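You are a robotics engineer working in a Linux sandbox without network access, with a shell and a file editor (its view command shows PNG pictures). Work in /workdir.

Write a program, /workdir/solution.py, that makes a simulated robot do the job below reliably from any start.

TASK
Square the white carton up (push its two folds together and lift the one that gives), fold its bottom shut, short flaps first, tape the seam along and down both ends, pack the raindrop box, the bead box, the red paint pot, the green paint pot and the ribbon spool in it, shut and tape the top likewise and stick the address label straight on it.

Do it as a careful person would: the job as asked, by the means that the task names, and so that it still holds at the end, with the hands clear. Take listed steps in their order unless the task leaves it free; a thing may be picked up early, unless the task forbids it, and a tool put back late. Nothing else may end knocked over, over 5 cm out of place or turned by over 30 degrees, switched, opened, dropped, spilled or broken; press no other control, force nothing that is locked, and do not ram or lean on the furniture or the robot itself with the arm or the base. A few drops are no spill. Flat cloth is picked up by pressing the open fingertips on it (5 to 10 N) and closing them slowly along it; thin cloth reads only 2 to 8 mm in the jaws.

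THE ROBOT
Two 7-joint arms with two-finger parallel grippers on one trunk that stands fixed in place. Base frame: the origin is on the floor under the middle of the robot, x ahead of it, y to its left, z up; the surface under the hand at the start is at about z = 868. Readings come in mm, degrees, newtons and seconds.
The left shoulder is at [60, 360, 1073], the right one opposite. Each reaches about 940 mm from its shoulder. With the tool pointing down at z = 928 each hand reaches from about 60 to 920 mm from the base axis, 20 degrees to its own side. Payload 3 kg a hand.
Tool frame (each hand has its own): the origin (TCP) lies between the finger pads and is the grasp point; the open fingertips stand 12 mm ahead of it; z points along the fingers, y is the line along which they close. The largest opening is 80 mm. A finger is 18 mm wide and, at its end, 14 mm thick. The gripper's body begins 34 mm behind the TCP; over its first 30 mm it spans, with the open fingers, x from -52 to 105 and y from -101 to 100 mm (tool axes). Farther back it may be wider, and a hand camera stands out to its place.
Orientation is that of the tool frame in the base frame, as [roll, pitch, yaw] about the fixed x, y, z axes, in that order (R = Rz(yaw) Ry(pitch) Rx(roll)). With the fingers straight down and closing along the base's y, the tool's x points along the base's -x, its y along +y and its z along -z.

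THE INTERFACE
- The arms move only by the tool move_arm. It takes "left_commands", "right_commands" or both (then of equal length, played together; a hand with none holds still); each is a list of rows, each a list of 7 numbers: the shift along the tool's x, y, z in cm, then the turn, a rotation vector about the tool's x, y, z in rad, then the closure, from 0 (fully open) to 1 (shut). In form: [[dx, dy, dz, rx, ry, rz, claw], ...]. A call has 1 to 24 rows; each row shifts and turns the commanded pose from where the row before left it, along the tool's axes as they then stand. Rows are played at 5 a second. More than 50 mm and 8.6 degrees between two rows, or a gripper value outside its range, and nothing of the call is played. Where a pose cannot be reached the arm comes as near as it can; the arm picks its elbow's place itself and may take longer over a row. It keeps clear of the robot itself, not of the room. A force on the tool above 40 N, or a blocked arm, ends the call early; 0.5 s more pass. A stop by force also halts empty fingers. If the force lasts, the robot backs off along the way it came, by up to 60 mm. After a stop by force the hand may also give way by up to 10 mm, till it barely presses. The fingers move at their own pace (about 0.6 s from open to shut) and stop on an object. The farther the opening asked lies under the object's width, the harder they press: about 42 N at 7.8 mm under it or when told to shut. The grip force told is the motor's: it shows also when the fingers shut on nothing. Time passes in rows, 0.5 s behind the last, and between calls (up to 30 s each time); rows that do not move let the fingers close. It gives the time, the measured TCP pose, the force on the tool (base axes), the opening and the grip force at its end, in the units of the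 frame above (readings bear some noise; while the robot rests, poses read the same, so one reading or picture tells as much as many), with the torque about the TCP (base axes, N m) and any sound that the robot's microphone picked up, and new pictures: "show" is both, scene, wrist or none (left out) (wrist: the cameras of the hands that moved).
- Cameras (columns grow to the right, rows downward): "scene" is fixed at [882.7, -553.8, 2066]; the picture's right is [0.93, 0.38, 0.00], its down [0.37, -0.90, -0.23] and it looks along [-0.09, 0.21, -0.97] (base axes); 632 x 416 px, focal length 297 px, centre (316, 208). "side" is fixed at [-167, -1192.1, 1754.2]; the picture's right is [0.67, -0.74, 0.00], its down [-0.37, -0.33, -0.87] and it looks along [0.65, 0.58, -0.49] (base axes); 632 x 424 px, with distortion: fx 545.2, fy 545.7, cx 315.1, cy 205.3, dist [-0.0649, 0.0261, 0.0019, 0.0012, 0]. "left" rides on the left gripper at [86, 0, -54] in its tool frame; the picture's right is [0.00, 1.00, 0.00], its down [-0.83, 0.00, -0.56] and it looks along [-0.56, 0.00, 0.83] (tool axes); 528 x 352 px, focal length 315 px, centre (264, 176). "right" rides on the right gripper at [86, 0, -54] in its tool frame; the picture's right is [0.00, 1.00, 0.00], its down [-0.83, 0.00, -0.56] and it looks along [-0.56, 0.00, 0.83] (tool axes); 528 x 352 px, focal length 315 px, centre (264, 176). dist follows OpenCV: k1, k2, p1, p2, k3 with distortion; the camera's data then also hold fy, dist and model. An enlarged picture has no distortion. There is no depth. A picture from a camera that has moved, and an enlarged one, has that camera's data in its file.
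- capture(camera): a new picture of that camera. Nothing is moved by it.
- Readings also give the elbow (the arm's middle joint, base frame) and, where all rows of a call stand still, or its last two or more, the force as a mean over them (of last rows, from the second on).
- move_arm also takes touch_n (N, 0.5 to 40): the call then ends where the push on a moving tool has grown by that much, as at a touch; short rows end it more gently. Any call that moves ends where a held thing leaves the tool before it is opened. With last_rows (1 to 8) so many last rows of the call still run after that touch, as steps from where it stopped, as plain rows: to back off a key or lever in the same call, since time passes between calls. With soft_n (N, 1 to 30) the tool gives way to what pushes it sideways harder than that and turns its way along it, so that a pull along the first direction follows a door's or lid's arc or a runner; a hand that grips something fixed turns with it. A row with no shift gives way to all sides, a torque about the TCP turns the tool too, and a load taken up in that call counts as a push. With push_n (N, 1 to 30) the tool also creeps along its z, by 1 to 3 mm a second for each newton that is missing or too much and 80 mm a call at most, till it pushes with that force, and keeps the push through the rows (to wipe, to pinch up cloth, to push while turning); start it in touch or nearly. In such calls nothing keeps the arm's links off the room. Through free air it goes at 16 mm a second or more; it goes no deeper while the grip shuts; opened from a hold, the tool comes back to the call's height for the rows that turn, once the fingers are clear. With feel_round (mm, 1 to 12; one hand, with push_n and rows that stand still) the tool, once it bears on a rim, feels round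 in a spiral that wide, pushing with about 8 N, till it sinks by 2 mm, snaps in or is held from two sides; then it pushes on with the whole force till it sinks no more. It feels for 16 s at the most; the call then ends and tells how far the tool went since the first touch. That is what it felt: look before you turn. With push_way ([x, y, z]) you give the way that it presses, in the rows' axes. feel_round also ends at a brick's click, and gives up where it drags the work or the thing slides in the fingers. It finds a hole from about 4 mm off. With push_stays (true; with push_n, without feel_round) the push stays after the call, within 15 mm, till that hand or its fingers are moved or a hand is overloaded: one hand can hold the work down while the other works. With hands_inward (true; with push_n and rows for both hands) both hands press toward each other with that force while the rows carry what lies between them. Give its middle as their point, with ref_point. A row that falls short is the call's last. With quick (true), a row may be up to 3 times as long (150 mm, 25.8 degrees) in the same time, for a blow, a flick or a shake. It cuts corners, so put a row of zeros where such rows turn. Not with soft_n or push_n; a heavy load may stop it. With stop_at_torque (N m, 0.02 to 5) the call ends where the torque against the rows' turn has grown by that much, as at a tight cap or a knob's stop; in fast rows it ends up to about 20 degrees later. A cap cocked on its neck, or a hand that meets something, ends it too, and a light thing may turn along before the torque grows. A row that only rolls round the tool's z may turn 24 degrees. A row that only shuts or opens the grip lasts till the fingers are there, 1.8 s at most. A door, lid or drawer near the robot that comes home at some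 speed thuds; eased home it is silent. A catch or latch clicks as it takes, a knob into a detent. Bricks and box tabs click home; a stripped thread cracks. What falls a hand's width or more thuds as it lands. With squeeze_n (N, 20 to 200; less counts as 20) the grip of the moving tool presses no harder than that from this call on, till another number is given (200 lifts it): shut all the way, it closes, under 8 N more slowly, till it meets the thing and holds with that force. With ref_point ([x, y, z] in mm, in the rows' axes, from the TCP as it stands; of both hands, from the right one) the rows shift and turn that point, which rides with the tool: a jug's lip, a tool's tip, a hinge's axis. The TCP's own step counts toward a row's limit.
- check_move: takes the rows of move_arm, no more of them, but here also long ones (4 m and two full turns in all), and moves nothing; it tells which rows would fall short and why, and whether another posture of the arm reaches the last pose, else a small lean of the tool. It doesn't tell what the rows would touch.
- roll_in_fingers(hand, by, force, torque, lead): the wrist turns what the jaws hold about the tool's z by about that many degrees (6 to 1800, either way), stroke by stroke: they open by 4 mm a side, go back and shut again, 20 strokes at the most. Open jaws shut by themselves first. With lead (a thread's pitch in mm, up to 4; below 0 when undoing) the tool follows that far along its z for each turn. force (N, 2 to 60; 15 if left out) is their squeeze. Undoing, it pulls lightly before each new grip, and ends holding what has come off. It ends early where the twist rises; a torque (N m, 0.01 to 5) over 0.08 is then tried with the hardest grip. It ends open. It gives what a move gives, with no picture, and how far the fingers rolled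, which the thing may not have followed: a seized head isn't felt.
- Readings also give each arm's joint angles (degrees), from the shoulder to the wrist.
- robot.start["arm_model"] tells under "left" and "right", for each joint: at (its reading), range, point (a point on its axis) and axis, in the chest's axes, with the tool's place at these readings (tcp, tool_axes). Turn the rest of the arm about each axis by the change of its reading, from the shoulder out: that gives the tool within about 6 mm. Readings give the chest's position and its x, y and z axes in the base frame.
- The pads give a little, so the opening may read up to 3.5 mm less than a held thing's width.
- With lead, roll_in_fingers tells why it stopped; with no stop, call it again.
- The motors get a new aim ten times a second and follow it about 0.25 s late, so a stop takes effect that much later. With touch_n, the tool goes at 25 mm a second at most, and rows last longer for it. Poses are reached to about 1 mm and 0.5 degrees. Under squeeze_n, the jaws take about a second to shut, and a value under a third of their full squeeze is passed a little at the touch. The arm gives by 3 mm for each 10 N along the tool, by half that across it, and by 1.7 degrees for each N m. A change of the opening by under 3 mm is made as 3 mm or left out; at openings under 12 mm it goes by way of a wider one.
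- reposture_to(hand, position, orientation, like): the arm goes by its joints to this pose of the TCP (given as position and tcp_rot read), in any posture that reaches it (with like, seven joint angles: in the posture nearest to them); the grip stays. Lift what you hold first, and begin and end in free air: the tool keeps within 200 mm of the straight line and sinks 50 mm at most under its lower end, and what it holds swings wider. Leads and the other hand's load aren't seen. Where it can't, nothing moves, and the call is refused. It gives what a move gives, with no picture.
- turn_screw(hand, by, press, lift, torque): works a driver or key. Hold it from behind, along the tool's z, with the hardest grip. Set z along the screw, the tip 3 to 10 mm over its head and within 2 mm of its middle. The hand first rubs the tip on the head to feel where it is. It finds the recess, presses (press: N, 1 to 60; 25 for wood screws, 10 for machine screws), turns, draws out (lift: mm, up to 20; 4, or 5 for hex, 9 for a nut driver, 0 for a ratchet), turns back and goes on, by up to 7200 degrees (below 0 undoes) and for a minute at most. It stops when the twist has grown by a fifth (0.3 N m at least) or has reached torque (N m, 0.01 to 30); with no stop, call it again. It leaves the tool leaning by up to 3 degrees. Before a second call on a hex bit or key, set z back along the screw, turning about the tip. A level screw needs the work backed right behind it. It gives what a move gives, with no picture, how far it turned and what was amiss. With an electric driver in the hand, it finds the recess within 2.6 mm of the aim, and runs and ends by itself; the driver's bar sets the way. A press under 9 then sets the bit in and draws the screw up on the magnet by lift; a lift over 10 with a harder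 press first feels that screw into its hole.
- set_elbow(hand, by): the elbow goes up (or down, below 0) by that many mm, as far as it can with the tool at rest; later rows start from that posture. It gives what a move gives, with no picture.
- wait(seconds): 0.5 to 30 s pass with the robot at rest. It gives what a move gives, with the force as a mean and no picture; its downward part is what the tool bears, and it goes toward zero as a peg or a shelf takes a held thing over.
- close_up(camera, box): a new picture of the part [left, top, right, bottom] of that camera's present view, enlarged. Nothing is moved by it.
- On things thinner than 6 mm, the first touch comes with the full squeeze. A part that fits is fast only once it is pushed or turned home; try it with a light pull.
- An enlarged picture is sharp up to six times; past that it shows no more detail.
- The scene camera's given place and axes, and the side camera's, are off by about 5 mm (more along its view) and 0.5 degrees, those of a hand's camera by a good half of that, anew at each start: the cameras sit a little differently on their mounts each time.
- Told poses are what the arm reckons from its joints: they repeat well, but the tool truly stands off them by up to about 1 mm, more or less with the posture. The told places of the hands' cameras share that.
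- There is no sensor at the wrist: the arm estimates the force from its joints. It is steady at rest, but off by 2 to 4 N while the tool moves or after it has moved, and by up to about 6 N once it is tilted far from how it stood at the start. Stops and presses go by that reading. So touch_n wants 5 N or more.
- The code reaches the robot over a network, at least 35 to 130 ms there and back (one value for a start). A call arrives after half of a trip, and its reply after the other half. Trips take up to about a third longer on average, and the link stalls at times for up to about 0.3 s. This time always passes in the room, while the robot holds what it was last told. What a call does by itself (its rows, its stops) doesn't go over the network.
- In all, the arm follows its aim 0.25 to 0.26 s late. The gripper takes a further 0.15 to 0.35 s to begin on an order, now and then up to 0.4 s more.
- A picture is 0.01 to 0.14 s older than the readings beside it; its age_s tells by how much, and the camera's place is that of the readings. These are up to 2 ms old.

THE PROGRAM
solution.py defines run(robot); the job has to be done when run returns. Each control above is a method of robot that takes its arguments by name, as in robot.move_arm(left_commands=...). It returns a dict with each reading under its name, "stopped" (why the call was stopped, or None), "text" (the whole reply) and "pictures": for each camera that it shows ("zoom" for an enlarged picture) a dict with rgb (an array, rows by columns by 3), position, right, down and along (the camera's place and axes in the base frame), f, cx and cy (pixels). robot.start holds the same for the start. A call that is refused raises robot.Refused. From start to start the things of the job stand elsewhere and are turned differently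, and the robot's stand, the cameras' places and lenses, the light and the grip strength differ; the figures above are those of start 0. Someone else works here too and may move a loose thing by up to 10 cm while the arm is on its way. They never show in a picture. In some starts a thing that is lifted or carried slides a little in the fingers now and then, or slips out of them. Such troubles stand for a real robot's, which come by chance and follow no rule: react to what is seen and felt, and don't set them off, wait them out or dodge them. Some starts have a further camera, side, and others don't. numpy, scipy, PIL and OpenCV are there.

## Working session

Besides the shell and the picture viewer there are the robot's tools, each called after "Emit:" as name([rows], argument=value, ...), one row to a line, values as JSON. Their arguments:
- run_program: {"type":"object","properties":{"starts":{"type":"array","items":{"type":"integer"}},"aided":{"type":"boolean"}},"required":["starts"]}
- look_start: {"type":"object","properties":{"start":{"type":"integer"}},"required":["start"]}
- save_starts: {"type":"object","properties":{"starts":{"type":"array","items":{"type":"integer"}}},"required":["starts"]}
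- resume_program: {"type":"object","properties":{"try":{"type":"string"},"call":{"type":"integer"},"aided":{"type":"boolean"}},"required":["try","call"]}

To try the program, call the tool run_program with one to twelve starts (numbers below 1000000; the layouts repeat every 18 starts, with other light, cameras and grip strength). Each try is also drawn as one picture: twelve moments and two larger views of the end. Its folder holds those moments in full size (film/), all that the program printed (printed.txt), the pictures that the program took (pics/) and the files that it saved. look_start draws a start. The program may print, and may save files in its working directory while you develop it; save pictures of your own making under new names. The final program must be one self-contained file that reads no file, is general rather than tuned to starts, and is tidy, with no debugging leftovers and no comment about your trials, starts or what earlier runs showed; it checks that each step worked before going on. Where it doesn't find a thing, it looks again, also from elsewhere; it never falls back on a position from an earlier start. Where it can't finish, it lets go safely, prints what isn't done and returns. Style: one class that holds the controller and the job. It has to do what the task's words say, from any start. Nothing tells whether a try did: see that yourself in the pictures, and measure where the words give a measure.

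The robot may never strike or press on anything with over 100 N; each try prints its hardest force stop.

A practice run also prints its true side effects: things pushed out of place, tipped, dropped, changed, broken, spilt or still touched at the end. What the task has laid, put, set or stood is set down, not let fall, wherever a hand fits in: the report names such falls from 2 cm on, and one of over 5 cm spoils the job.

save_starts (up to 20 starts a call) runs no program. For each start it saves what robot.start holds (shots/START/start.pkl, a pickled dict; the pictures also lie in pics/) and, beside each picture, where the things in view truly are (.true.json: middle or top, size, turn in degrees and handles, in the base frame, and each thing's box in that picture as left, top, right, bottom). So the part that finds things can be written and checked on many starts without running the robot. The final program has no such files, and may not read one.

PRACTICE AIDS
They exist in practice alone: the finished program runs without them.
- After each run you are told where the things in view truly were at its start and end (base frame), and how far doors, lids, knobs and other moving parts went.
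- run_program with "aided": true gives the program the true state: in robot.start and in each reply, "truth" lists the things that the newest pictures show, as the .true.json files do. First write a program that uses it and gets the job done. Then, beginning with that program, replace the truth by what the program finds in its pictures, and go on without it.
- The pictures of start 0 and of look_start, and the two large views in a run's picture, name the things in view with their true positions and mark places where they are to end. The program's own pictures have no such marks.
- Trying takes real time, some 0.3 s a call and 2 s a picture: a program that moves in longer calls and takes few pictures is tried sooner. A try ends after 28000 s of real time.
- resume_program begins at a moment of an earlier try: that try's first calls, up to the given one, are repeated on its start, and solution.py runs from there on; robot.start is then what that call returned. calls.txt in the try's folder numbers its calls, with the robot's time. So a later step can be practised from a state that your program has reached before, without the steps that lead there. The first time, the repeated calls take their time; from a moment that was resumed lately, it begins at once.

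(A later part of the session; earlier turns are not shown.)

```bash
cd /workdir/dev; sed -n 331,640p job.py
```

```text
        self.shift(left=50 * across + 30 * Z, right=-50 * across + 30 * Z)

    def stand_up(self):
        """Stands the tube on its top flaps, and bends it past square once so that it stays."""
        middle, self.pinch_half = self.pinch_middle()
        goal = vec(self.edge + 120, self.station[0][1], BENCH)
        held = goal + vec(PINCH - HALF_WIDE, 0, 146 + 9)
        self.carry(vec(middle[0], middle[1], held[2] + 110), self.flat[1], -90)
        self.carry(held + 110 * Z, 0, 0)
        self.carry(held, 0, 0)
        bends = [sincos(angle) for angle in (10, 20, 30, 40, 30, 20, 10, 0)]
        self.must(mm=15, **{hand: [(self.aim[hand][0] + SHORT_HINGE * vec((side - 1) * s, side * (c - 1), 0),)
                                   for s, c in bends] for hand, side in SIDE.items()})
        self.lower_pinched(Y)
        self.carton, self.top = (goal, 90), TOP_UPTURNED

    def erect(self):
        for _ in range(3):
            self.clear_bench()
            self.slide_flat()
            if self.attempt(self.square_up):
                self.stand_up()
                return
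            self.withdraw()
        raise Stuck("could not square the carton up")

    def flap_grip(self, hand, splay=0, skew=0, lift=0, back=0):
        """Way point for jaws round that hand's long flap, bent outward by `splay`."""
        side = SIDE[hand]
        (s, c), (ahead, aside) = sincos(splay), sincos(skew)
        return self.at(side * (55 - LONG_HINGE * ahead), side * (LONG_HINGE * aside + FLAP_GRIP * s),
                       FLAP_GRIP * c + lift, turn(X, -side * splay) @ down(-90 - 90 * side), back=back)

    def grip_flaps(self):
        """Takes both long flaps. The palms bear on their edges first, so that the carton stays."""
        splay, skew = -self.flaps[0], self.skew
        for hand in HANDS[::-1]:
            above = self.flap_grip(hand, splay, skew, back=68)
            self.must(**{hand: self.swing(hand, above[0], self.carton[1] - 90 - 90 * SIDE[hand], 44) + [above]})
            if hand == "right":
                self.swivel(hand, 20)
            self.must(mm=15, **{hand: [self.flap_grip(hand, splay, skew, back=4)]})
        if all(self.feel(hand, self.aim[hand][1][:, 2], 3, 10) for hand in HANDS):
            self.must(**{hand: [(None, None, 0)] * 5 for hand in HANDS})
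        if not all(1.5 < self.width(hand) < 8 for hand in HANDS):
            raise Stuck("a long flap is not in the jaws")

    def place_carton(self, place, flaps):
        """Carries the open carton there by its long flaps, squares it, and bends them as asked."""
        for slack in (1, 1, 1, 1.5, 2, 2):
            self.find_carton()
            middle, yaw = self.carton
            if (norm(middle - place[0]) < 12 * slack and abs(yaw - place[1]) < 5 * slack and abs(self.skew) < 5
                    and self.flaps == flaps):
                return
            if not self.attempt(self.grip_flaps):
                self.withdraw()
                continue
            if not self.attempt(lambda: self.carry_by_flaps(place, flaps)):
                self.carton = vec(*self.pinch_middle()[0][:2], BENCH), self.heading("right")
                self.move(mm=4, options={"touch_n": 8}, **{hand: [(self.aim[hand][0] - 12 * Z,)] for hand in HANDS})
            self.must(**{hand: [(None, None, 44)] * 4 for hand in HANDS})
            for hand in HANDS[::-1]:
                self.shift(**{hand: -75 * self.aim[hand][1][:, 2]})
                self.park(hand)
        raise Stuck("could not set the carton square in its place")

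    def carry_by_flaps(self, place, flaps):
        (middle, yaw), splay = self.carton, -self.flaps[0]
        ways = {hand: [self.flap_grip(hand, splay, self.skew, 12)] for hand in HANDS}
        for k in np.linspace(0, 1, 10)[1:]:
            self.carton = middle + (place[0] - middle) * k ** 2, yaw + (place[1] - yaw) * k
            for hand in HANDS:
                ways[hand].append(self.flap_grip(hand, splay, self.skew * (1 - k), 12))
        self.must(mm=15, deg=4, **ways)
        if self.top == TOP_UPTURNED and self.flaps == OPEN:
            self.train_creases()
        self.must(mm=4, **{hand: [self.flap_grip(hand, splay, lift=-1)] for hand in HANDS})
        if self.flaps != flaps:
            self.must(deg=7, **{hand: [self.flap_grip(hand, angle, lift=-1) for angle in (13, 26, 40, 28, 17)]
                                for hand in HANDS})
            self.flaps = flaps

    def train_creases(self):
        """Folds the tube nearly flat the other way, after which it springs back to square."""
        poses = [(splay, 0) for splay in (9, 18, 26)] + [(26, skew) for skew in range(16, 81, 16)]
        self.must(mm=15, deg=5, **{hand: [self.flap_grip(hand, *pose, 12) for pose in poses + poses[-2::-1] + [(0, 0)]]
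                                   for hand in HANDS})

    # ----------------------------------------------------------------- folding

    def on_long_flap(self, hand, angle, x, radius=72, off=0, tilt=None):
        """Way point for shut fingers on the outside of that hand's long flap."""
        side = SIDE[hand]
        s, c = sincos(angle)
        R = turn(X, -side * (90 - (np.clip(angle, 10, 55) if tilt is None else tilt))) @ down()
        return self.at(x, side * (LONG_HINGE - radius * s + (4 + off) * c),
                       radius * c + (4 + off) * s, R, 0, back=TIP)

    def fold_short_flaps(self):
        """Bears on each short flap's edge, so that the carton stays, and leads it in; holds both."""
        R = turn(X, 20) @ down(-90)
        self.must(right=self.swing("right", self.at(-90, -90, 145), self.carton[1] - 90, 0))
        for end in (-1, 1)[len(OPEN) - len(self.flaps):]:
            def on_edge(angle, lift):
                """The hand leans back to reach the far flap while that is upright."""
                s, c = sincos(angle)
                lean = turn(Y, min(angle - 45, 0) / 4 if end > 0 else 0)
                return self.at(end * (SHORT_HINGE + 4 - (FLAP + 2) * s), 0, FLAP * c + lift, lean @ R, 0, back=TIP)

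            for first in (0, 14, 28):
                self.must(mm=25, right=[on_edge(first, 20), on_edge(first, 5)])
                free = self.force("right")[2]
                gone = self.feel("right", -Z, 5, 11, step=1)
                if gone:
                    break
            lift = 5 - (gone or 5)
            for angle in range(first + 5, 21, 5):
                self.must(right=[on_edge(angle, lift)])
                lift += float(np.clip((self.force("right")[2] - free - 6) / 4, -1, 1))
            self.press(right=[on_edge(angle, lift) for angle in (30, 45, 60, 75, 90, 103)])
            self.must(mm=20, right=[on_edge(angle, lift) for angle, lift in ((80, 0), (60, 0), (45, 5), (45, 50))])
            self.flaps = self.flaps[:-1]
        self.flaps = AJAR
        self.must(right=[self.at(0, 0, 115, R, 80, back=TIP)] * 3 + [self.at(0, 0, 80, R, back=TIP)])
        self.must(mm=8, right=[self.at(0, 0, 40, R, back=TIP), self.at(0, 0, 10, R, 56, back=TIP),
                               self.at(0, 2, 0, turn(X, 28) @ down(-90), back=TIP)])

    def fold_long_flaps(self):
        """Folds the left long flap over the short ones while they are held, then the right."""
        def flap(hand, angles, **how):
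            return [self.on_long_flap(hand, angle, -64 if hand == "left" else 20, **how) for angle in angles]

        start = flap("left", [-20], off=50)[0]
        self.must(left=[(start[0] + 130 * Z, start[1], 0), start] + flap("left", [-20], off=10))
        self.press(left=flap("left", (0, 15, 30, 45, 60)))
        if self.aim["right"][0][2] < self.at(0, 0, 60)[2]:
            R = turn(X, 28) @ down(-90)
            self.must(mm=15, right=[self.at(0, -30, 70, R), self.at(0, -50, 160, R, 0)])
        self.press(left=flap("left", (75, 90)))
        start = flap("right", [-20], off=50)[0]
        self.must(right=[self.at(0, -200, 170, turn(X, 28) @ down()), (start[0] + 60 * Z, start[1])]
                  + flap("right", [-20], off=10))
        self.press(right=flap("right", (0, 20, 40, 60, 75, 90), radius=60))
        self.must(mm=10, left=flap("left", (75, 60)) + flap("left", [40], off=80),
                  right=flap("right", (75, 60), radius=60) + flap("right", [40], off=80))

    def even_flaps(self):
        """Presses both long flaps once, so that they rest alike and the carton stays when they are held."""
        self.shift(right=-80 * Y)
        self.hold_flaps()
        self.shift(mm=20, left=100 * Z)
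        self.find_carton()

    def press(self, **ways):
        """Goes through way points one by one, as far as the other arm allows, and gives up where a flap resists."""
        (hand, way), = ways.items()
        before = self.force(hand)
        for point in way:
            self.move(mm=8, **{hand: [point]})
            if self.reply["stopped"] or norm(self.force(hand) - before) > 22:
                raise Stuck("a flap is jammed")

    def fold_shut(self):
        self.place_carton(self.station, SPLAYED)
        steps = self.fold_short_flaps, self.fold_long_flaps
        for _ in range(3):
            if not self.attempt(*steps):
                self.withdraw()
            left, right = self.find_carton()[:2]
            if min(left, right) > 30:
                self.even_flaps()
                return
            if left > 30:
                steps = (self.fold_long_flaps,)
        raise Stuck("could not fold the flaps in")

    # ------------------------------------------------------------------ taping

    def hold_flaps(self):
        """The left hand presses both long flaps flat at the seam's near end."""
        R = turn(Y, -30) @ down()
        self.must(left=[(vec(640, 80, 1210),)])     # with the arm stretched first, its elbow stays outside
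        self.must(left=[self.at(-85, 0, 130, R, 80, back=TIP)] * 3 + [self.at(-85, 0, 82, R, 80, back=TIP)])
        self.must(mm=8, left=[self.at(-85, 0, z, R, opening, back=TIP)
                              for z, opening in ((60, 75), (40, 56), (20, 46), (8, 44), (4, 44))])
        if not self.feel("left", -Z, 12, 18, step=1):
            raise Stuck("the flaps were not felt")

    def take_gun(self):
        for _ in range(4):
            self.find_gun()
            self.reposture("right", *self.aim["right"], ELBOW_OUT)
            middle, yaw = self.gun
            p = middle + turn(Z, yaw) @ GUN_GRIP
            self.must(right=self.swing("right", p + 110 * Z, yaw, 52) + [(p + 60 * Z, turn(Z, yaw) @ GUN_HAND)] * 3)
            if (self.stayed(self.gun, self.gun_shape, "red", "right")
                    and self.move(mm=15, options={"touch_n": 10}, right=[(p,)])):
                self.jaws("right", 0)
                if self.holds("right", GUN_HANDLE):
                    return
                self.jaws("right", 52)
            self.shift(right=120 * Z)
        raise Stuck("could not pick up the tape gun")

    def gun_tipping(self, place):
        """Way from lying to nearly upright with the nose on the bench; level, it would sag in the jaws."""
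        middle, yaw = place
        start, end = middle + turn(Z, yaw) @ GUN_GRIP, vec(self.edge + 20, self.station[0][1] - 300, 0)
        way = []
        for k in np.linspace(0, 1, 9):
            G = turn(Z, yaw + (-5 - yaw) * k) @ turn(Y, 45 * k) @ turn(X, 60 * k)
            p = start + (end - start) * k
            p[2] = BENCH + (G @ (GUN_GRIP - GUN_TOE))[2]
            way.append((p, G @ GUN_HAND))
        return way

    def roller_at(self, x, z, slope, y=0):
        """Way point that puts the gun's roller there; at slope 90 its nose points down.

        Beside the carton the gun is turned to the right, or its handle would meet the forearm."""
        s, c = sincos(slope)
        nose, roll = vec(c, 0, -s), vec(s, 0, c)
        G = turn(Z, (self.carton[1] + 5) * y / 270) @ np.column_stack([nose, roll, np.cross(nose, roll)])
        return self.at(*(vec(x, y, z) + G @ (GUN_GRIP - GUN_ROLLER)), G @ GUN_HAND, 0)

    def roll_on_end(self, end, first, last, slope):
        """Feels for an end wall and rolls along it. The gun twists in the jaws, so pressing takes a growing lead."""
        lead = float(np.interp(self.reply["right_grip_force"], (22, 42), (15, 10))) * (1 if end > 0 else 0.7)
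        self.must(mm=10, right=[self.roller_at(end * (ON_END + 9), first, slope)])
        gone = self.feel("right", turn(Z, self.carton[1]) @ X * -end, 5, 18) or 18
        self.must(mm=8, right=[self.roller_at(end * (ON_END + 9 - gone - lead), last, slope)])

    def roll_on_top(self, stops, z, free):
        """Rolls along the seam with an even force; tells the roller's last height."""
        for x in stops:
            self.must(mm=10, right=[self.roller_at(x, z, 86)])
            z += 0.2 * float(np.clip(self.force("right")[2] - free[2] - ROLLING, -6, 6))
        return z

    def roll_tape(self):
        """Up the far end, along the seam, down the near end, and off."""
        far, near = ON_END, -ON_END
        beside = [self.roller_at(-20, -20, 45, y=-270), self.roller_at(70, 30, 65, y=-150)]
        behind = [self.roller_at(far + 10, 26, 72), self.roller_at(far + 10, 0, 78),
                  self.roller_at(far + 10, -TAPE_END, 84)]
        self.must(mm=25, deg=5, right=self.gun_tipping(self.gun))
        self.way_back = beside[::-1]
        self.must(mm=25, deg=5, right=beside + behind[:1])
        self.way_back = (beside + behind[:2])[::-1]
        self.must(mm=20, right=behind[1:] + [self.roller_at(far + 9, -TAPE_END, 90)])
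        free = self.force("right")
        self.heard = ""
        self.roll_on_end(1, -TAPE_END, 0, 91)
        if "rip" not in self.heard:
            raise Stuck("the tape does not stick")
        self.heard = ""
        self.must(mm=8, right=[self.roller_at(far, 2, 90), self.roller_at(far - 3, 20, 86),
                               self.roller_at(HALF_LONG - 11, 20, 86)])
        self.way_back = [self.roller_at(40, 45, 80)] + beside[::-1]
        gone = self.feel("right", -Z, ROLLING - 2, 16, step=1)
        if gone is None:
            raise Stuck("the tape gun did not meet the carton's top")
        z = self.roll_on_top((HALF_LONG - 16, 85, 55, 20, -20), 20 - gone, free)
        self.shift(left=15 * Z)
        self.must(left=[self.at(-90, 100, 50, turn(Y, -30) @ down(), 0),
                        self.on_long_flap("left", 90, 0, 30, off=20, tilt=45),
                        self.on_long_flap("left", 90, 0, 30, off=4, tilt=45)])
        self.feel("left", -Z, 18, 14)
        z = self.roll_on_top((-24, -55, -85, -HALF_LONG + 10), z, free)
        self.must(mm=10, right=[self.roller_at(-HALF_LONG, z + 6, 86)])
        shoulder, lean = self.joints("right")[:2]
        if abs(lean) < 8:       # the upper arm is upright: its housing can be turned off the handle's way
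            self.swivel("right", shoulder + 8)
        self.must(mm=10, deg=6, right=[self.roller_at(near + 3, z + 6, 40), self.roller_at(near - 8, 8, 30),
                                       self.roller_at(near - 9, -4, 27)])
        whole = "snap" not in self.heard
        off = self.roller_at(near - 105, -TAPE_END + 15, 78)
        self.way_back = [off, self.roller_at(-200, -20, 70, y=-150), self.roller_at(-90, -20, 45, y=-270)]
        self.roll_on_end(-1, -16, -TAPE_END, 27)
        self.must(mm=6, deg=4, right=[self.roller_at(near - 4, -TAPE_END, 30), self.roller_at(near - 5, -TAPE_END, 50)])
        self.must(mm=20, right=[off])
        if not whole:
            raise Stuck("the tape parted")

    def tape(self):
        """Tapes the seam and puts the gun back; if the gun slips out, it is picked up where it fell."""
        home = None
        for _ in range(3):
            self.find_gun()
            self.hold_flaps()
            self.take_gun()
            home, self.way_back = home or self.gun, []
            rolled = self.attempt(self.roll_tape)
            for point in self.way_back + self.gun_tipping(home)[::-1]:
                if self.holds("right", GUN_HANDLE):
                    self.move(mm=25, deg=5, right=[point])
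            dropped = not self.holds("right", GUN_HANDLE)
            self.move(right=[(None, None, 52)] * 4 + [(self.aim["right"][0] + 120 * Z,)])
            self.move(left=[(self.aim["left"][0] + 80 * Z,)])
            self.flaps = ()
            self.find_carton()
            if rolled and not dropped and self.tape_shows():
                return
            self.flaps = AJAR
            self.find_carton()
        raise Stuck("could not tape the seam")
```

```bash
cd /workdir/dev; cat job2.py
```

```text
    # ------------------------------------------------------ turning and packing

    def turn_over(self):
        """Pinches the carton by its long walls and rolls it onto its taped bottom."""
        middle, yaw = self.carton
        across = turn(Z, yaw) @ Y
        high = vec(min(middle[0], 560), middle[1], BENCH + 265)
        self.pinch_half = HALF_WIDE + 70
        for roll, tilt in ((-90, 0), (-180, -35)):
            self.carry(high, yaw, roll, tilt, mm=40)
        self.pinch_half = HALF_WIDE + 25
        held = middle + (TOP_UPTURNED + 2 - TURN_PINCH) * Z
        self.carry(held + 60 * Z, yaw, -180, -35)
        self.pinch_half = HALF_WIDE + 4
        self.carry(held, yaw, -180, -35)
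        if not self.squeeze(across, 10, 16):
            raise Stuck("the carton was not felt between the hands")
        self.pinch_half = self.pinch_middle()[1] - 9 * sincos(35)[0]
        self.carry(held + 40 * Z, yaw, -180, -35, mm=12)
        for roll, tilt in ((-180, -35), (-180, 0), (-90, 0), (0, 0), (0, 40)):
            self.carry(high, yaw, roll, tilt)
        self.carry(middle + (TURN_PINCH + 60) * Z, yaw, 0, 40)
        self.carry(middle + (TURN_PINCH + 8) * Z, yaw, 0, 40, mm=12)
        self.lower_pinched(across)
        self.top, self.flaps = TOP_UPRIGHT, OPEN
        self.shift(left=40 * across + 140 * Z, right=-40 * across + 140 * Z)

    def put_in(self, name):
        """Takes a thing to its spot in the carton, or to another if that is taken; else back to where it lay."""
        own, under = PACKED[name][:2]
        _, lay, lay_yaw, _ = self.take(name, ("left",), packing=True)
        height = max(lay[2] - BENCH, LOWEST)
        above = lay[2] - BENCH + under - height + 14

        def lowered(spot):
            """Tells how far over the floor the thing stays."""
            p = self.at(*spot[:2], FLOOR + height - self.top)
            if self.travel("left", p, self.carton[1] + spot[2]) and self.carries("left"):
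                self.move(options={"touch_n": 12}, left=[(p + above * Z,)])
            if not self.carries("left"):
                self.fallen.add(name)
                self.things[name] = vec(*self.aim["left"][0][:2], BENCH), 0
                raise Stuck(f"the {name} slipped out")
            return self.aim["left"][0][2] - p[2]

        over = {}
        for spot in (own, (1.1 * own[0], own[1] + 3, own[2]), *(other for other in SPOTS if other != own)):
            over[spot] = lowered(spot)
            if over[spot] < above + 1:
                self.set_down("left", self.aim["left"][0] - above * Z, above)
                if spot == own and name == "bead box" and self.size[name] == THINGS[name]:
                    self.push_back(height)
                return
        if lowered(min(over, key=over.get)) + FLOOR + self.size[name][2] < self.top - 6:
            self.jaws("left", min(self.width("left") + 12, 80))
        else:
            self.travel("left", lay, lay_yaw)
            self.set_down("left", lay)

    def push_back(self, height):
        """Pushes the bead box to the long wall, which makes room for the pots."""
        opening, z = self.opening["left"], FLOOR + height + 2 - self.top
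        self.must(mm=8, left=[(self.at(0, 18, z),)] + [(None, None, 0)] * 4
                  + [(self.at(0, 42, z),), (self.at(0, 38, z),)] + [(None, None, opening)] * 4)

    def pack(self, name):
        for _ in range(4):
            self.attempt(lambda: self.put_in(name))
            self.rise("left", OVER_FLAPS)
            if self.lies_inside(name):
                del self.things[name]
                return
            self.place_carton(self.packing, OPEN)
        raise Stuck(f"could not get the {name} into the carton")

    # --------------------------------------------------------------- labelling

    def clear_feeder(self):
        """Slides the shut carton out of the low way that the hand takes to the label."""
        lane = outline(*self.label, -245, 0, -30, 30), outline(*self.label, -165, 0, -60, 115)
        others = self.feeder_outline(), outline(*self.gun, -155, 160, -65, 65)

        def body(p):
            return outline(p, self.carton[1], -HALF_LONG, HALF_LONG, -HALF_WIDE, HALF_WIDE)

        def worth(step):
            start, goal = self.carton[0], self.carton[0] + step
            return min(min(gap(body(goal), part) for part in lane) - 12,
                       min(gap(body(start + k * step), other) for k in (0.3, 0.6, 1) for other in others) - 12,
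                       goal[0] - self.edge - 100, self.left_end - goal[1] - 230,
                       spare("left", goal + vec(48, LABEL_PLACE, 160)) - 8, 0) - norm(step) / 50

        for _ in range(3):
            middle, yaw = self.carton
            if min(gap(body(middle), part) for part in lane) > 0:
                return
            step = max((vec(x, y, 0) for x in range(-100, 61, 10) for y in range(-150, 401, 10)), key=worth)
            top = middle + (self.top + 2) * Z
            self.drag("left", top, yaw, top + step, yaw, 80)
            self.carton = middle + step, yaw
            self.find_carton()

    def peel_label(self):
        """Pinches the label's overhanging end and draws it off the feeder."""
        for _ in range(3):
            self.find_label()
            middle, yaw = self.label
            M = turn(Z, yaw)

            def at(x, z, opening=None, slope=38):
                return middle + M @ vec(x - 60, 0, z), M @ frame(turn(Y, slope) @ X, Y), opening

            self.travel("left", at(-90, 170)[0], yaw - 90, 40)
            self.must(left=[at(-80, 120, slope=60), at(-50, 40)])
            self.must(mm=6, left=[at(-20, 2), at(4, 4), at(8, 19, 30), at(11, 24, 14)] + [(None, None, 0)] * 5)
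            self.must(mm=8, left=[at(16, 42), at(26, 70), at(30, 100), at(10, 140)])
            self.must(left=[at(-70, 170)] * 3)
            if share([self.view("left")], "paper", self.label_shape((middle[0], middle[1], yaw))) < 0.3:
                return
            self.must(left=[at(-90, 170, 40, slope=60)])
        raise Stuck("could not peel the label off")

    def stick_label(self):
        """Lays the label lengthwise on the left flap, far end first, and presses it down all over."""
        s, c = sincos(45)

        def crease_at(x, z):
            """The stiff piece in the jaws ends there."""
            return self.at(x - 41 * c, LABEL_PLACE, z + 2 + 41 * s, frame(turn(Y, 45) @ X, Y))

        self.must(left=[crease_at(20, 110)])
        self.must(mm=6, left=[crease_at(20, 76)] + [crease_at(58 - 80 * sincos(a)[1], 80 * sincos(a)[0])
                                                   for a in (55, 40, 30, 20, 10, 4)])
        if self.feel("left", -Z, 5, 24) is None:
            raise Stuck("the label did not meet the carton")
        self.jaws("left", 12)
        self.shift(mm=5, left=turn(Z, self.carton[1]) @ vec(-40, 0, 14))
        self.must(left=[self.at(-50, LABEL_PLACE, 70, down(-90)), self.at(48, LABEL_PLACE, 50, down(), 54)])
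        for opening in (54, 0):
            self.must(left=[self.at(48, LABEL_PLACE, 12, down(), opening, back=TIP)] * 4)
            self.must(mm=5, left=[self.at(48, LABEL_PLACE, 5, down(), back=TIP)])
            gone = self.feel("left", -Z, 12, 18)
            if gone is None:
                raise Stuck("the label was not felt")
            for x in (48, 24, 0, -24, -48):
                self.move(mm=10, left=[self.at(x, LABEL_PLACE, 5 - gone + z, down(), back=TIP)
                                       for z in (14, 8, 6, 4, 2, 0, 0, 0, 14)])
        self.rise("left", self.at(0, 0, 120)[2])

    def put_label_on(self):
        self.clear_feeder()
        self.peel_label()
        self.stick_label()
        self.find_carton()
        if not self.label_shows():
            raise Stuck("the label is not seen on the carton")

    # ----------------------------------------------------------------- the job

    def work(self):
        steps = [("square the carton up", self.survey, self.choose_places, self.erect),
                 ("fold its bottom shut", self.fold_shut),
                 ("tape its bottom", self.tape),
                 ("turn it over", self.turn_over, self.clear_bench, lambda: self.place_carton(self.packing, OPEN)),
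                 *((f"pack the {name}", lambda name=name: self.pack(name)) for name in THINGS),
                 ("fold its top shut", self.fold_shut),
                 ("tape its top", self.tape),
                 ("stick the label on", self.put_label_on)]
        while steps and self.attempt(*steps[0][1:]):
            del steps[0]
        if steps:
            self.attempt(self.withdraw)
            print("Not done:", "; ".join(step[0] for step in steps))
        else:
            print("The carton is packed, taped and labelled.")
```

```bash
cd /workdir/dev; cat see.py
```

```text
    # ------------------------------------------------------------------ seeing

    def view(self, hand):
        """A picture from that hand's camera; its colours are logarithms, balanced on the bench's wood."""
        shot = self.robot.capture(camera=hand)["pictures"][hand]
        rgb = cv2.GaussianBlur(shot["rgb"].astype(np.float32), (0, 0), 0.8) + 4
        hsv = cv2.cvtColor(rgb / 255, cv2.COLOR_RGB2HSV)
        wood = (abs(hsv[..., 0] - 37) < 12) & (abs(hsv[..., 1] - 0.48) < 0.17)
        if wood.mean() > 0.12:
            self.wood[hand] = np.median(rgb[wood & (hsv[..., 2] >= np.median(hsv[wood, 2]))], axis=0)
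        logs = np.log(rgb / self.wood[hand] * vec(1.26, 1, 0.66)).astype(np.float32)
        tool, free = self.pose(hand)[1], np.ones(wood.shape, np.float32)
        free[FINGER_ROW:] = 0
        return SimpleNamespace(
            hand=hand, tool=tool, eye=vec(*shot["position"]) + tool @ self.mount[hand],
            axes=np.array([shot["right"], shot["down"], shot["along"]]), focus=shot["f"],
            centre=vec(shot["cx"], shot["cy"]) - 0.5, free=free,
            red=logs[..., 0] - logs[..., 1], blue=logs[..., 2] - logs[..., 1],
            light=np.log(rgb.max(axis=2) / self.wood[hand][0]).astype(np.float32))

    def mount_offset(self, hand, views):
        """How far the camera sits from where it is taken to be, by the open fingers' black pads."""
        view = views[-1]
        dark = np.max([each.light for each in views], axis=0) < -1
        dark[:FINGER_ROW - 10] = False
        labels, count = ndimage.label(ndimage.binary_opening(dark, np.ones((5, 5))))
        pads = sorted((np.argwhere(labels == k + 1) for k in range(count)), key=len)[-2:]
        if len(pads) < 2:
            return np.zeros(3)
        first, second = sorted(pads, key=lambda pad: pad[0, 1])
        a, b = first[:, 1].max() + 0.5, second[:, 1].min() - 0.5
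        pixel = vec((a + b) / 2, (first[0, 0] + second[0, 0]) / 2 - 0.5)
        seen = vec(*(pixel - view.centre), view.focus) * 2 * PAD_CORNER[1] / max(b - a, 1)
        offset = PAD_CORNER * vec(1, 0, 1) - view.tool.T @ view.axes.T @ seen - CAMERA
        return offset - self.mount[hand] if norm(offset) < 25 else np.zeros(3)

    def peak(self, views, colours, height, size, region):
        """The place in the region (x0, x1, y0, y1) where a patch of that size has most of the colours."""
        xs, ys = np.arange(region[0], region[1], 3.0), np.arange(region[2], region[3], 3.0)
        grid = np.stack(np.meshgrid(xs, ys, [BENCH + height], indexing="ij"), axis=-1)[:, :, 0]
        seen = sum(sample(view, view.free, grid) for view in views)
        plan = 1
        for rank, colour in enumerate(colours):
            amount = sum(sample(view, shade(view, colour), grid) for view in views) / np.maximum(seen, 1)
            amount = cv2.GaussianBlur(amount, (0, 0), size / 9, borderType=cv2.BORDER_CONSTANT)
            plan = plan * (np.minimum(amount, 0.25) + 0.05 if rank else amount)
        return grid[np.unravel_index(plan.argmax(), plan.shape)][:2]

    def see_edge(self, views):
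        """x of the bench's front edge; its face reaches 30 mm down."""
        xs = np.arange(300.0, 700, 2)
        grid = np.stack(np.meshgrid(xs, np.arange(-600.0, 300, 6), [BENCH - 30], indexing="ij"), axis=-1)[:, :, 0]
        seen = sum(sample(view, view.free, grid) for view in views).sum(axis=1)
        top = sum(sample(view, np.maximum(shade(view, "wood"), shade(view, "paper")), grid) for view in views)
        return float(xs[np.cumsum((top.sum(axis=1) - 0.6 * seen)[::-1])[::-1].argmax()])

    def see_left_end(self, views):
        ys = np.arange(0.0, 560, 3)
        grid = np.stack(np.meshgrid(np.arange(180.0, 430, 6) + self.edge, ys, [BENCH]), axis=-1)[:, :, 0]
        brown = sum(sample(view, shade(view, "brown") - 0.45 * view.free, grid) for view in views)
        return float(ys[np.cumsum(brown.sum(axis=1)[::-1])[::-1].argmax()])

    def flat_shape(self, p):
        return [block(p, p[2], FLAT, BENCH + 3, BENCH + 10)]

    def gun_shape(self, p):
        """Its red hub and handle."""
        return [drum(p[:2] + (turn(Z, p[2]) @ GUN_ROLL)[:2], 36, BENCH + 53, BENCH + 54),
                block(p, p[2], (-152, -23, -25, -5), BENCH + 16, BENCH + 43)]

    def label_shape(self, p):
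        return [block(p, p[2], LABEL, BENCH + LABEL_HEIGHT, BENCH + LABEL_HEIGHT)]

    def carton_shape(self, p):
        """After x, y, yaw and skew come the angles of the flaps that stand up: long ones first."""
        M = turn(Z, p[2]) @ np.column_stack([X, turn(Z, p[3]) @ Y, Z])
        solids = [block(0 * Z, 0, (-HALF_LONG, HALF_LONG, -HALF_WIDE, HALF_WIDE), -self.top, 0)]
        for out, angle in zip((Y, -Y, X, -X), p[4:]):
            s, c = sincos(angle)
            reach, half = (LONG_HINGE, 114) if out[1] else (SHORT_HINGE, 98)
            solids.append(np.array([out * (reach - s * up + c * thick) + Z * (c * up + s * thick - 4 * abs(out[0]))
                                    + vec(-out[1], out[0], 0) * along
                                    for up in (0, FLAP) for thick in (-1.8, 1.8) for along in (-half, half)]))
        return [solid @ M.T + (p[0], p[1], BENCH + self.top) for solid in solids]

    def see_flat(self, views):
        x, y = self.peak(views, ["white"], 10, 300, (self.edge, self.edge + 340, -800, 200))
        p = fit(views, {"white": 2}, self.flat_shape,
                [(x, y + dy, yaw) for dy in (40, 100, 160) for yaw in (-15, 0, 15)], (25, 25, 6))
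        return (vec(p[0], p[1], BENCH), p[2]) if share(views, "white", self.flat_shape(p)) > 0.85 else None

    def see_gun(self, views):
        def by_hub(p):
            return vec(*(p[:2] - (turn(Z, p[2]) @ GUN_ROLL)[:2]), p[2])

        x, y = self.peak(views, ["red"], 53, 70, (self.edge, self.edge + 400, -950, -300))
        p = by_hub(fit(views, {"red": 2}, lambda p: self.gun_shape(by_hub(p)),
                       [(x, y, yaw) for yaw in range(-90, 91, 4)], (8, 8, 3)))
        return (vec(p[0], p[1], BENCH + 29), p[2]) if share(views, "red", self.gun_shape(p)) > 0.7 else None

    def see_label(self, views):
        """The white sheet on the dark feeder."""
        x, y = self.peak(views, ["dark"], 45, 150, (self.edge + 150, self.edge + 500, -300, 350))
        z = BENCH + LABEL_HEIGHT
        rough = fit(views, {"dark": 2, "white": 1}, lambda p: [block(p, p[2], FEEDER, BENCH, z)],
                    [(x + dx, y + dy, yaw) for dx in range(-60, 61, 20) for dy in (-30, 0, 30) for yaw in (-30, 0, 30)],
                    (15, 15, 10))
        p = fit(views, {"paper": 2}, self.label_shape,
                [(rough[0], rough[1], wrap(rough[2] + by, 90)) for by in range(-30, 31, 10)], (10, 10, 6))
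        found = share(views, "paper", self.label_shape(p)) > 0.65 and norm(rough[:2] - p[:2]) < 45
        return (vec(p[0], p[1], z), p[2]) if found else None

    def thing_shape(self, name, size, p):
        """An upright pot shows its colour on the lid alone."""
        width, length, height, is_round = size
        if is_round:
            lid = "pot" in name and name not in self.fallen
            return [drum(p, width / 2, BENCH + (height - 10 if lid else 0), BENCH + height)]
        if THINGS[name][3]:
            lying = drum(0 * Z, width / 2, -length / 2, length / 2) @ (turn(Z, p[2]) @ turn(Y, 90)).T
            return [lying + (p[0], p[1], BENCH + height / 2)]
        return [block(p, p[2], (-length / 2, length / 2, -width / 2, width / 2), BENCH, BENCH + height)]

    def see_thing(self, name, views, region):
        """By its colour, with little weight on its white parts; notes on which side a fallen one lies."""
        width, length, height, is_round = THINGS[name]
        sizes, colours = [THINGS[name]], {COLOURS[name]: 2, "white": 1.1}
        if name in self.fallen:
            colours["white"] = 1.6
            sizes += [(width, height, width, False)] if is_round else [
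                (height, length, width, False), (height, width, length, False)]
        x, y = self.peak(views, [COLOURS[name], "white"], height - 8, length, region)
        fits = []
        for size in sizes:
            shape, count = functools.partial(self.thing_shape, name, size), 2 if size[3] else 3
            guesses = [(x + dx, y + dy, yaw)[:count] for dx in (-10, 0, 10) for dy in (-10, 0, 10)
                       for yaw in ([0] if size[3] else range(-90, 90, 20))]
            p = fit(views, colours, shape, guesses, (5, 5, 10)[:count])
            if not size[3]:
                corners = outline(p, p[2], *around((0, 0), (size[1] - size[0]) / 2))
                p = fit(views, colours, shape, [p, *((*corner, p[2] + 90) for corner in corners)], (5, 5, 10))
            fits.append((cover(views, scores(views, colours), shape(p))[0], size, (*p, 0)))
        _, size, p = max(fits)
        if share(views, COLOURS[name], self.thing_shape(name, size, p)) < 0.25:
            return None
        self.size[name] = size
        return vec(p[0], p[1], BENCH), p[2]

    def see_carton(self, views):
        """Near where it was: its place, its skew and the angles of its flaps."""
        (x, y, _), yaw = self.carton
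        guesses = [(x + dx, y + dy, yaw + by, 0) for dx in (-80, -40, 0, 40, 80) for dy in (-80, -40, 0, 40, 80)
                   for by in (-15, 0, 15)]
        p = fit(views, {"white": 2}, lambda p: self.carton_shape([*p, *self.flaps]), guesses, (15, 15, 6, 6))
        p = vec(*p, *self.flaps)
        if self.flaps == AJAR:
            p = fit(views, {"white": 2}, self.carton_shape, [(*p[:4], *pair) for pair in itertools.product((-15, 47, 88), repeat=2)], (4, 4, 2, 2, 6, 6))
        self.views = views
        found = share(views, "white", self.carton_shape(p)) > 0.7
        return ((vec(p[0], p[1], BENCH), p[2]), p[3], p[4:]) if found else None

    def stayed(self, place, shape, colour, *hands):
        """Whether a thing still lies under the hands that are about to take it."""
        views, before = [self.view(hand) for hand in hands], vec(*place[0][:2], place[1])
        p = fit(views, {colour: 2}, shape, [before], (8, 8, 3))
        return share(views, colour, shape(p)) > 0.6 and (abs(p - before) < (16, 12, 5)).all()

    def patch(self, xs, ys, zs):
        """A block in the carton's frame."""
        return [np.array([self.at(*corner) for corner in itertools.product(xs, ys, zs)])]

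    def tape_shows(self):
        """All along the seam, and on the near end, which the right hand's camera faces."""
        pieces = [self.patch((x, x + 50), (-10, 10), (2,)) for x in (-100, -50, 0, 50)]
        return (all(share(self.views, "tape", piece) > 0.7 for piece in pieces)
                and share(self.views[1:], "tape", self.patch((-HALF_LONG,), (-10, 10), (-40, -20))) > 0.5)

    def label_shows(self):
        """Its print makes the flap's light uneven."""
        grid = np.array([[self.at(x, LABEL_PLACE + y, 2) for x in range(-50, 51, 2)] for y in range(-20, 40, 2)])
        return all(sample(view, view.light, grid).std() > 0.04 for view in self.views)

    def lies_inside(self, name):
        """Looks down into the open carton for a thing's colour, from where the hand is and then from all sides."""
        inside = self.patch((-110, 110), (-95, 95), (-self.top, -40))
        for yaw in (None, 90, -90):
            if yaw:
                self.travel("left", self.carton[0], self.carton[1] + yaw, 80)
            self.move(left=[(None,)] * 2)
            view = self.view("left")
            if cover([view], [shade(view, COLOURS[name])], inside)[0] > 150:
                return True
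        return False

    # ----------------------------------------------------------------- looking

    def look(self, target, pitch, distance, **azimuths):
        """Views of a point by the named hands, looking along their azimuths, `pitch` off the vertical."""
        ways = {}
        for hand, way in azimuths.items():
            M, (s, c) = turn(Z, way), sincos(pitch)
            R = M @ turn(Y, CAMERA_PITCH - pitch - 8) @ down()
            p = (target[hand] if isinstance(target, dict) else target) - distance * M @ vec(s, 0, -c) - R @ CAMERA
            ways[hand] = self.swing(hand, p, way, 80)[:-1] + [(p, R, 80)] * 3
        self.move(**ways)
        return [self.view(hand) for hand in azimuths]

    def search(self, what, see, target, pitch, distance, **azimuths):
        """Looks at where a thing was, then from farther off and from other sides."""
        both = HANDS if len(azimuths) > 1 else ()
        for farther, aside in ((0, 0), (120, 0), (120, 20), (120, -20)):
            self.park(*both)
            views = self.look(target, pitch, distance + farther,
                              **{hand: way + aside for hand, way in azimuths.items()})
            self.park(*both)
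            found = see(views)
            if found:
                return found
        raise Stuck(f"could not find the {what}")

    def survey(self):
        """Finds the bench's edge and everything on it, and where the cameras sit on the hands."""
        self.park(*HANDS)
        views = []
        for aside in (0, 170, -170):
            for x, y, pitch, distance, way in ((500, 0, 24, 480, 0), (700, 0, 44, 590, 0), (560, 130, 24, 500, 20)):
                targets = {"left": vec(x, 60 + y + aside, BENCH), "right": vec(x, -480 + y + aside, BENCH)}
                views += self.look(targets, pitch, distance, left=way, right=way)
            for hand in HANDS:
                own = [view for view in views if view.hand == hand]
                offset = self.mount_offset(hand, own)
                self.mount[hand] = self.mount[hand] + offset
                for view in own:
                    view.eye += view.tool @ offset
            self.edge = self.see_edge(views)
            self.left_end = self.see_left_end(views)
            self.flat, self.gun, self.label = self.see_flat(views), self.see_gun(views), self.see_label(views)
            region = (self.edge, self.edge + 450, -330, self.left_end)
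            self.things = {name: self.see_thing(name, views, region) for name in THINGS}
            places = {"carton": self.flat, "tape gun": self.gun, "label": self.label, **self.things}
            missing = [name for name, place in places.items() if place is None]
            if not missing:
                return
        raise Stuck("could not find the " + ", the ".join(missing))

    def find_flat(self):
        middle = self.flat[0] + turn(Z, self.flat[1]) @ vec(0, -100, 0)
        self.flat = self.search("flat carton", self.see_flat, middle, 34, 480, left=-50, right=45)

    def find_carton(self):
        """Tells the angles of its flaps."""
        for _ in range(3):
            before = self.carton[0]
            self.carton, self.skew, angles = self.search(
                "carton", self.see_carton, before + 60 * Z, 42, 500, left=-50, right=50)
            if norm(self.carton[0] - before) < 40:
                break
        return angles

    def find_gun(self):
        for _ in range(3):
            before, yaw = self.gun
            self.gun = self.search("tape gun", self.see_gun, before - turn(Z, yaw) @ X * 30, 22, 310, right=yaw)
            if norm(self.gun[0] - before) < 25:
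                return

    def find_label(self):
        self.label = self.search("label", self.see_label, self.label[0], 42, 340, left=azimuth("left", self.label[0]))

    def find_thing(self, name, hand):
        """Looks where it was, then along the bench."""
        self.park(*(other for other in HANDS if other != hand))
        self.rise(hand, BENCH + 125 if self.carton is None else OVER_FLAPS)
        for middle in [self.things[name][0]] + [vec(self.edge + 180, y, BENCH) for y in (200, -100)]:
            with contextlib.suppress(Stuck):
                self.things[name] = self.search(name, lambda views: self.see_thing(name, views, around(middle, 220)),
                                                middle, 30, 420, **{hand: azimuth(hand, middle)})
                return
        raise Stuck(f"could not find the {name}")
```

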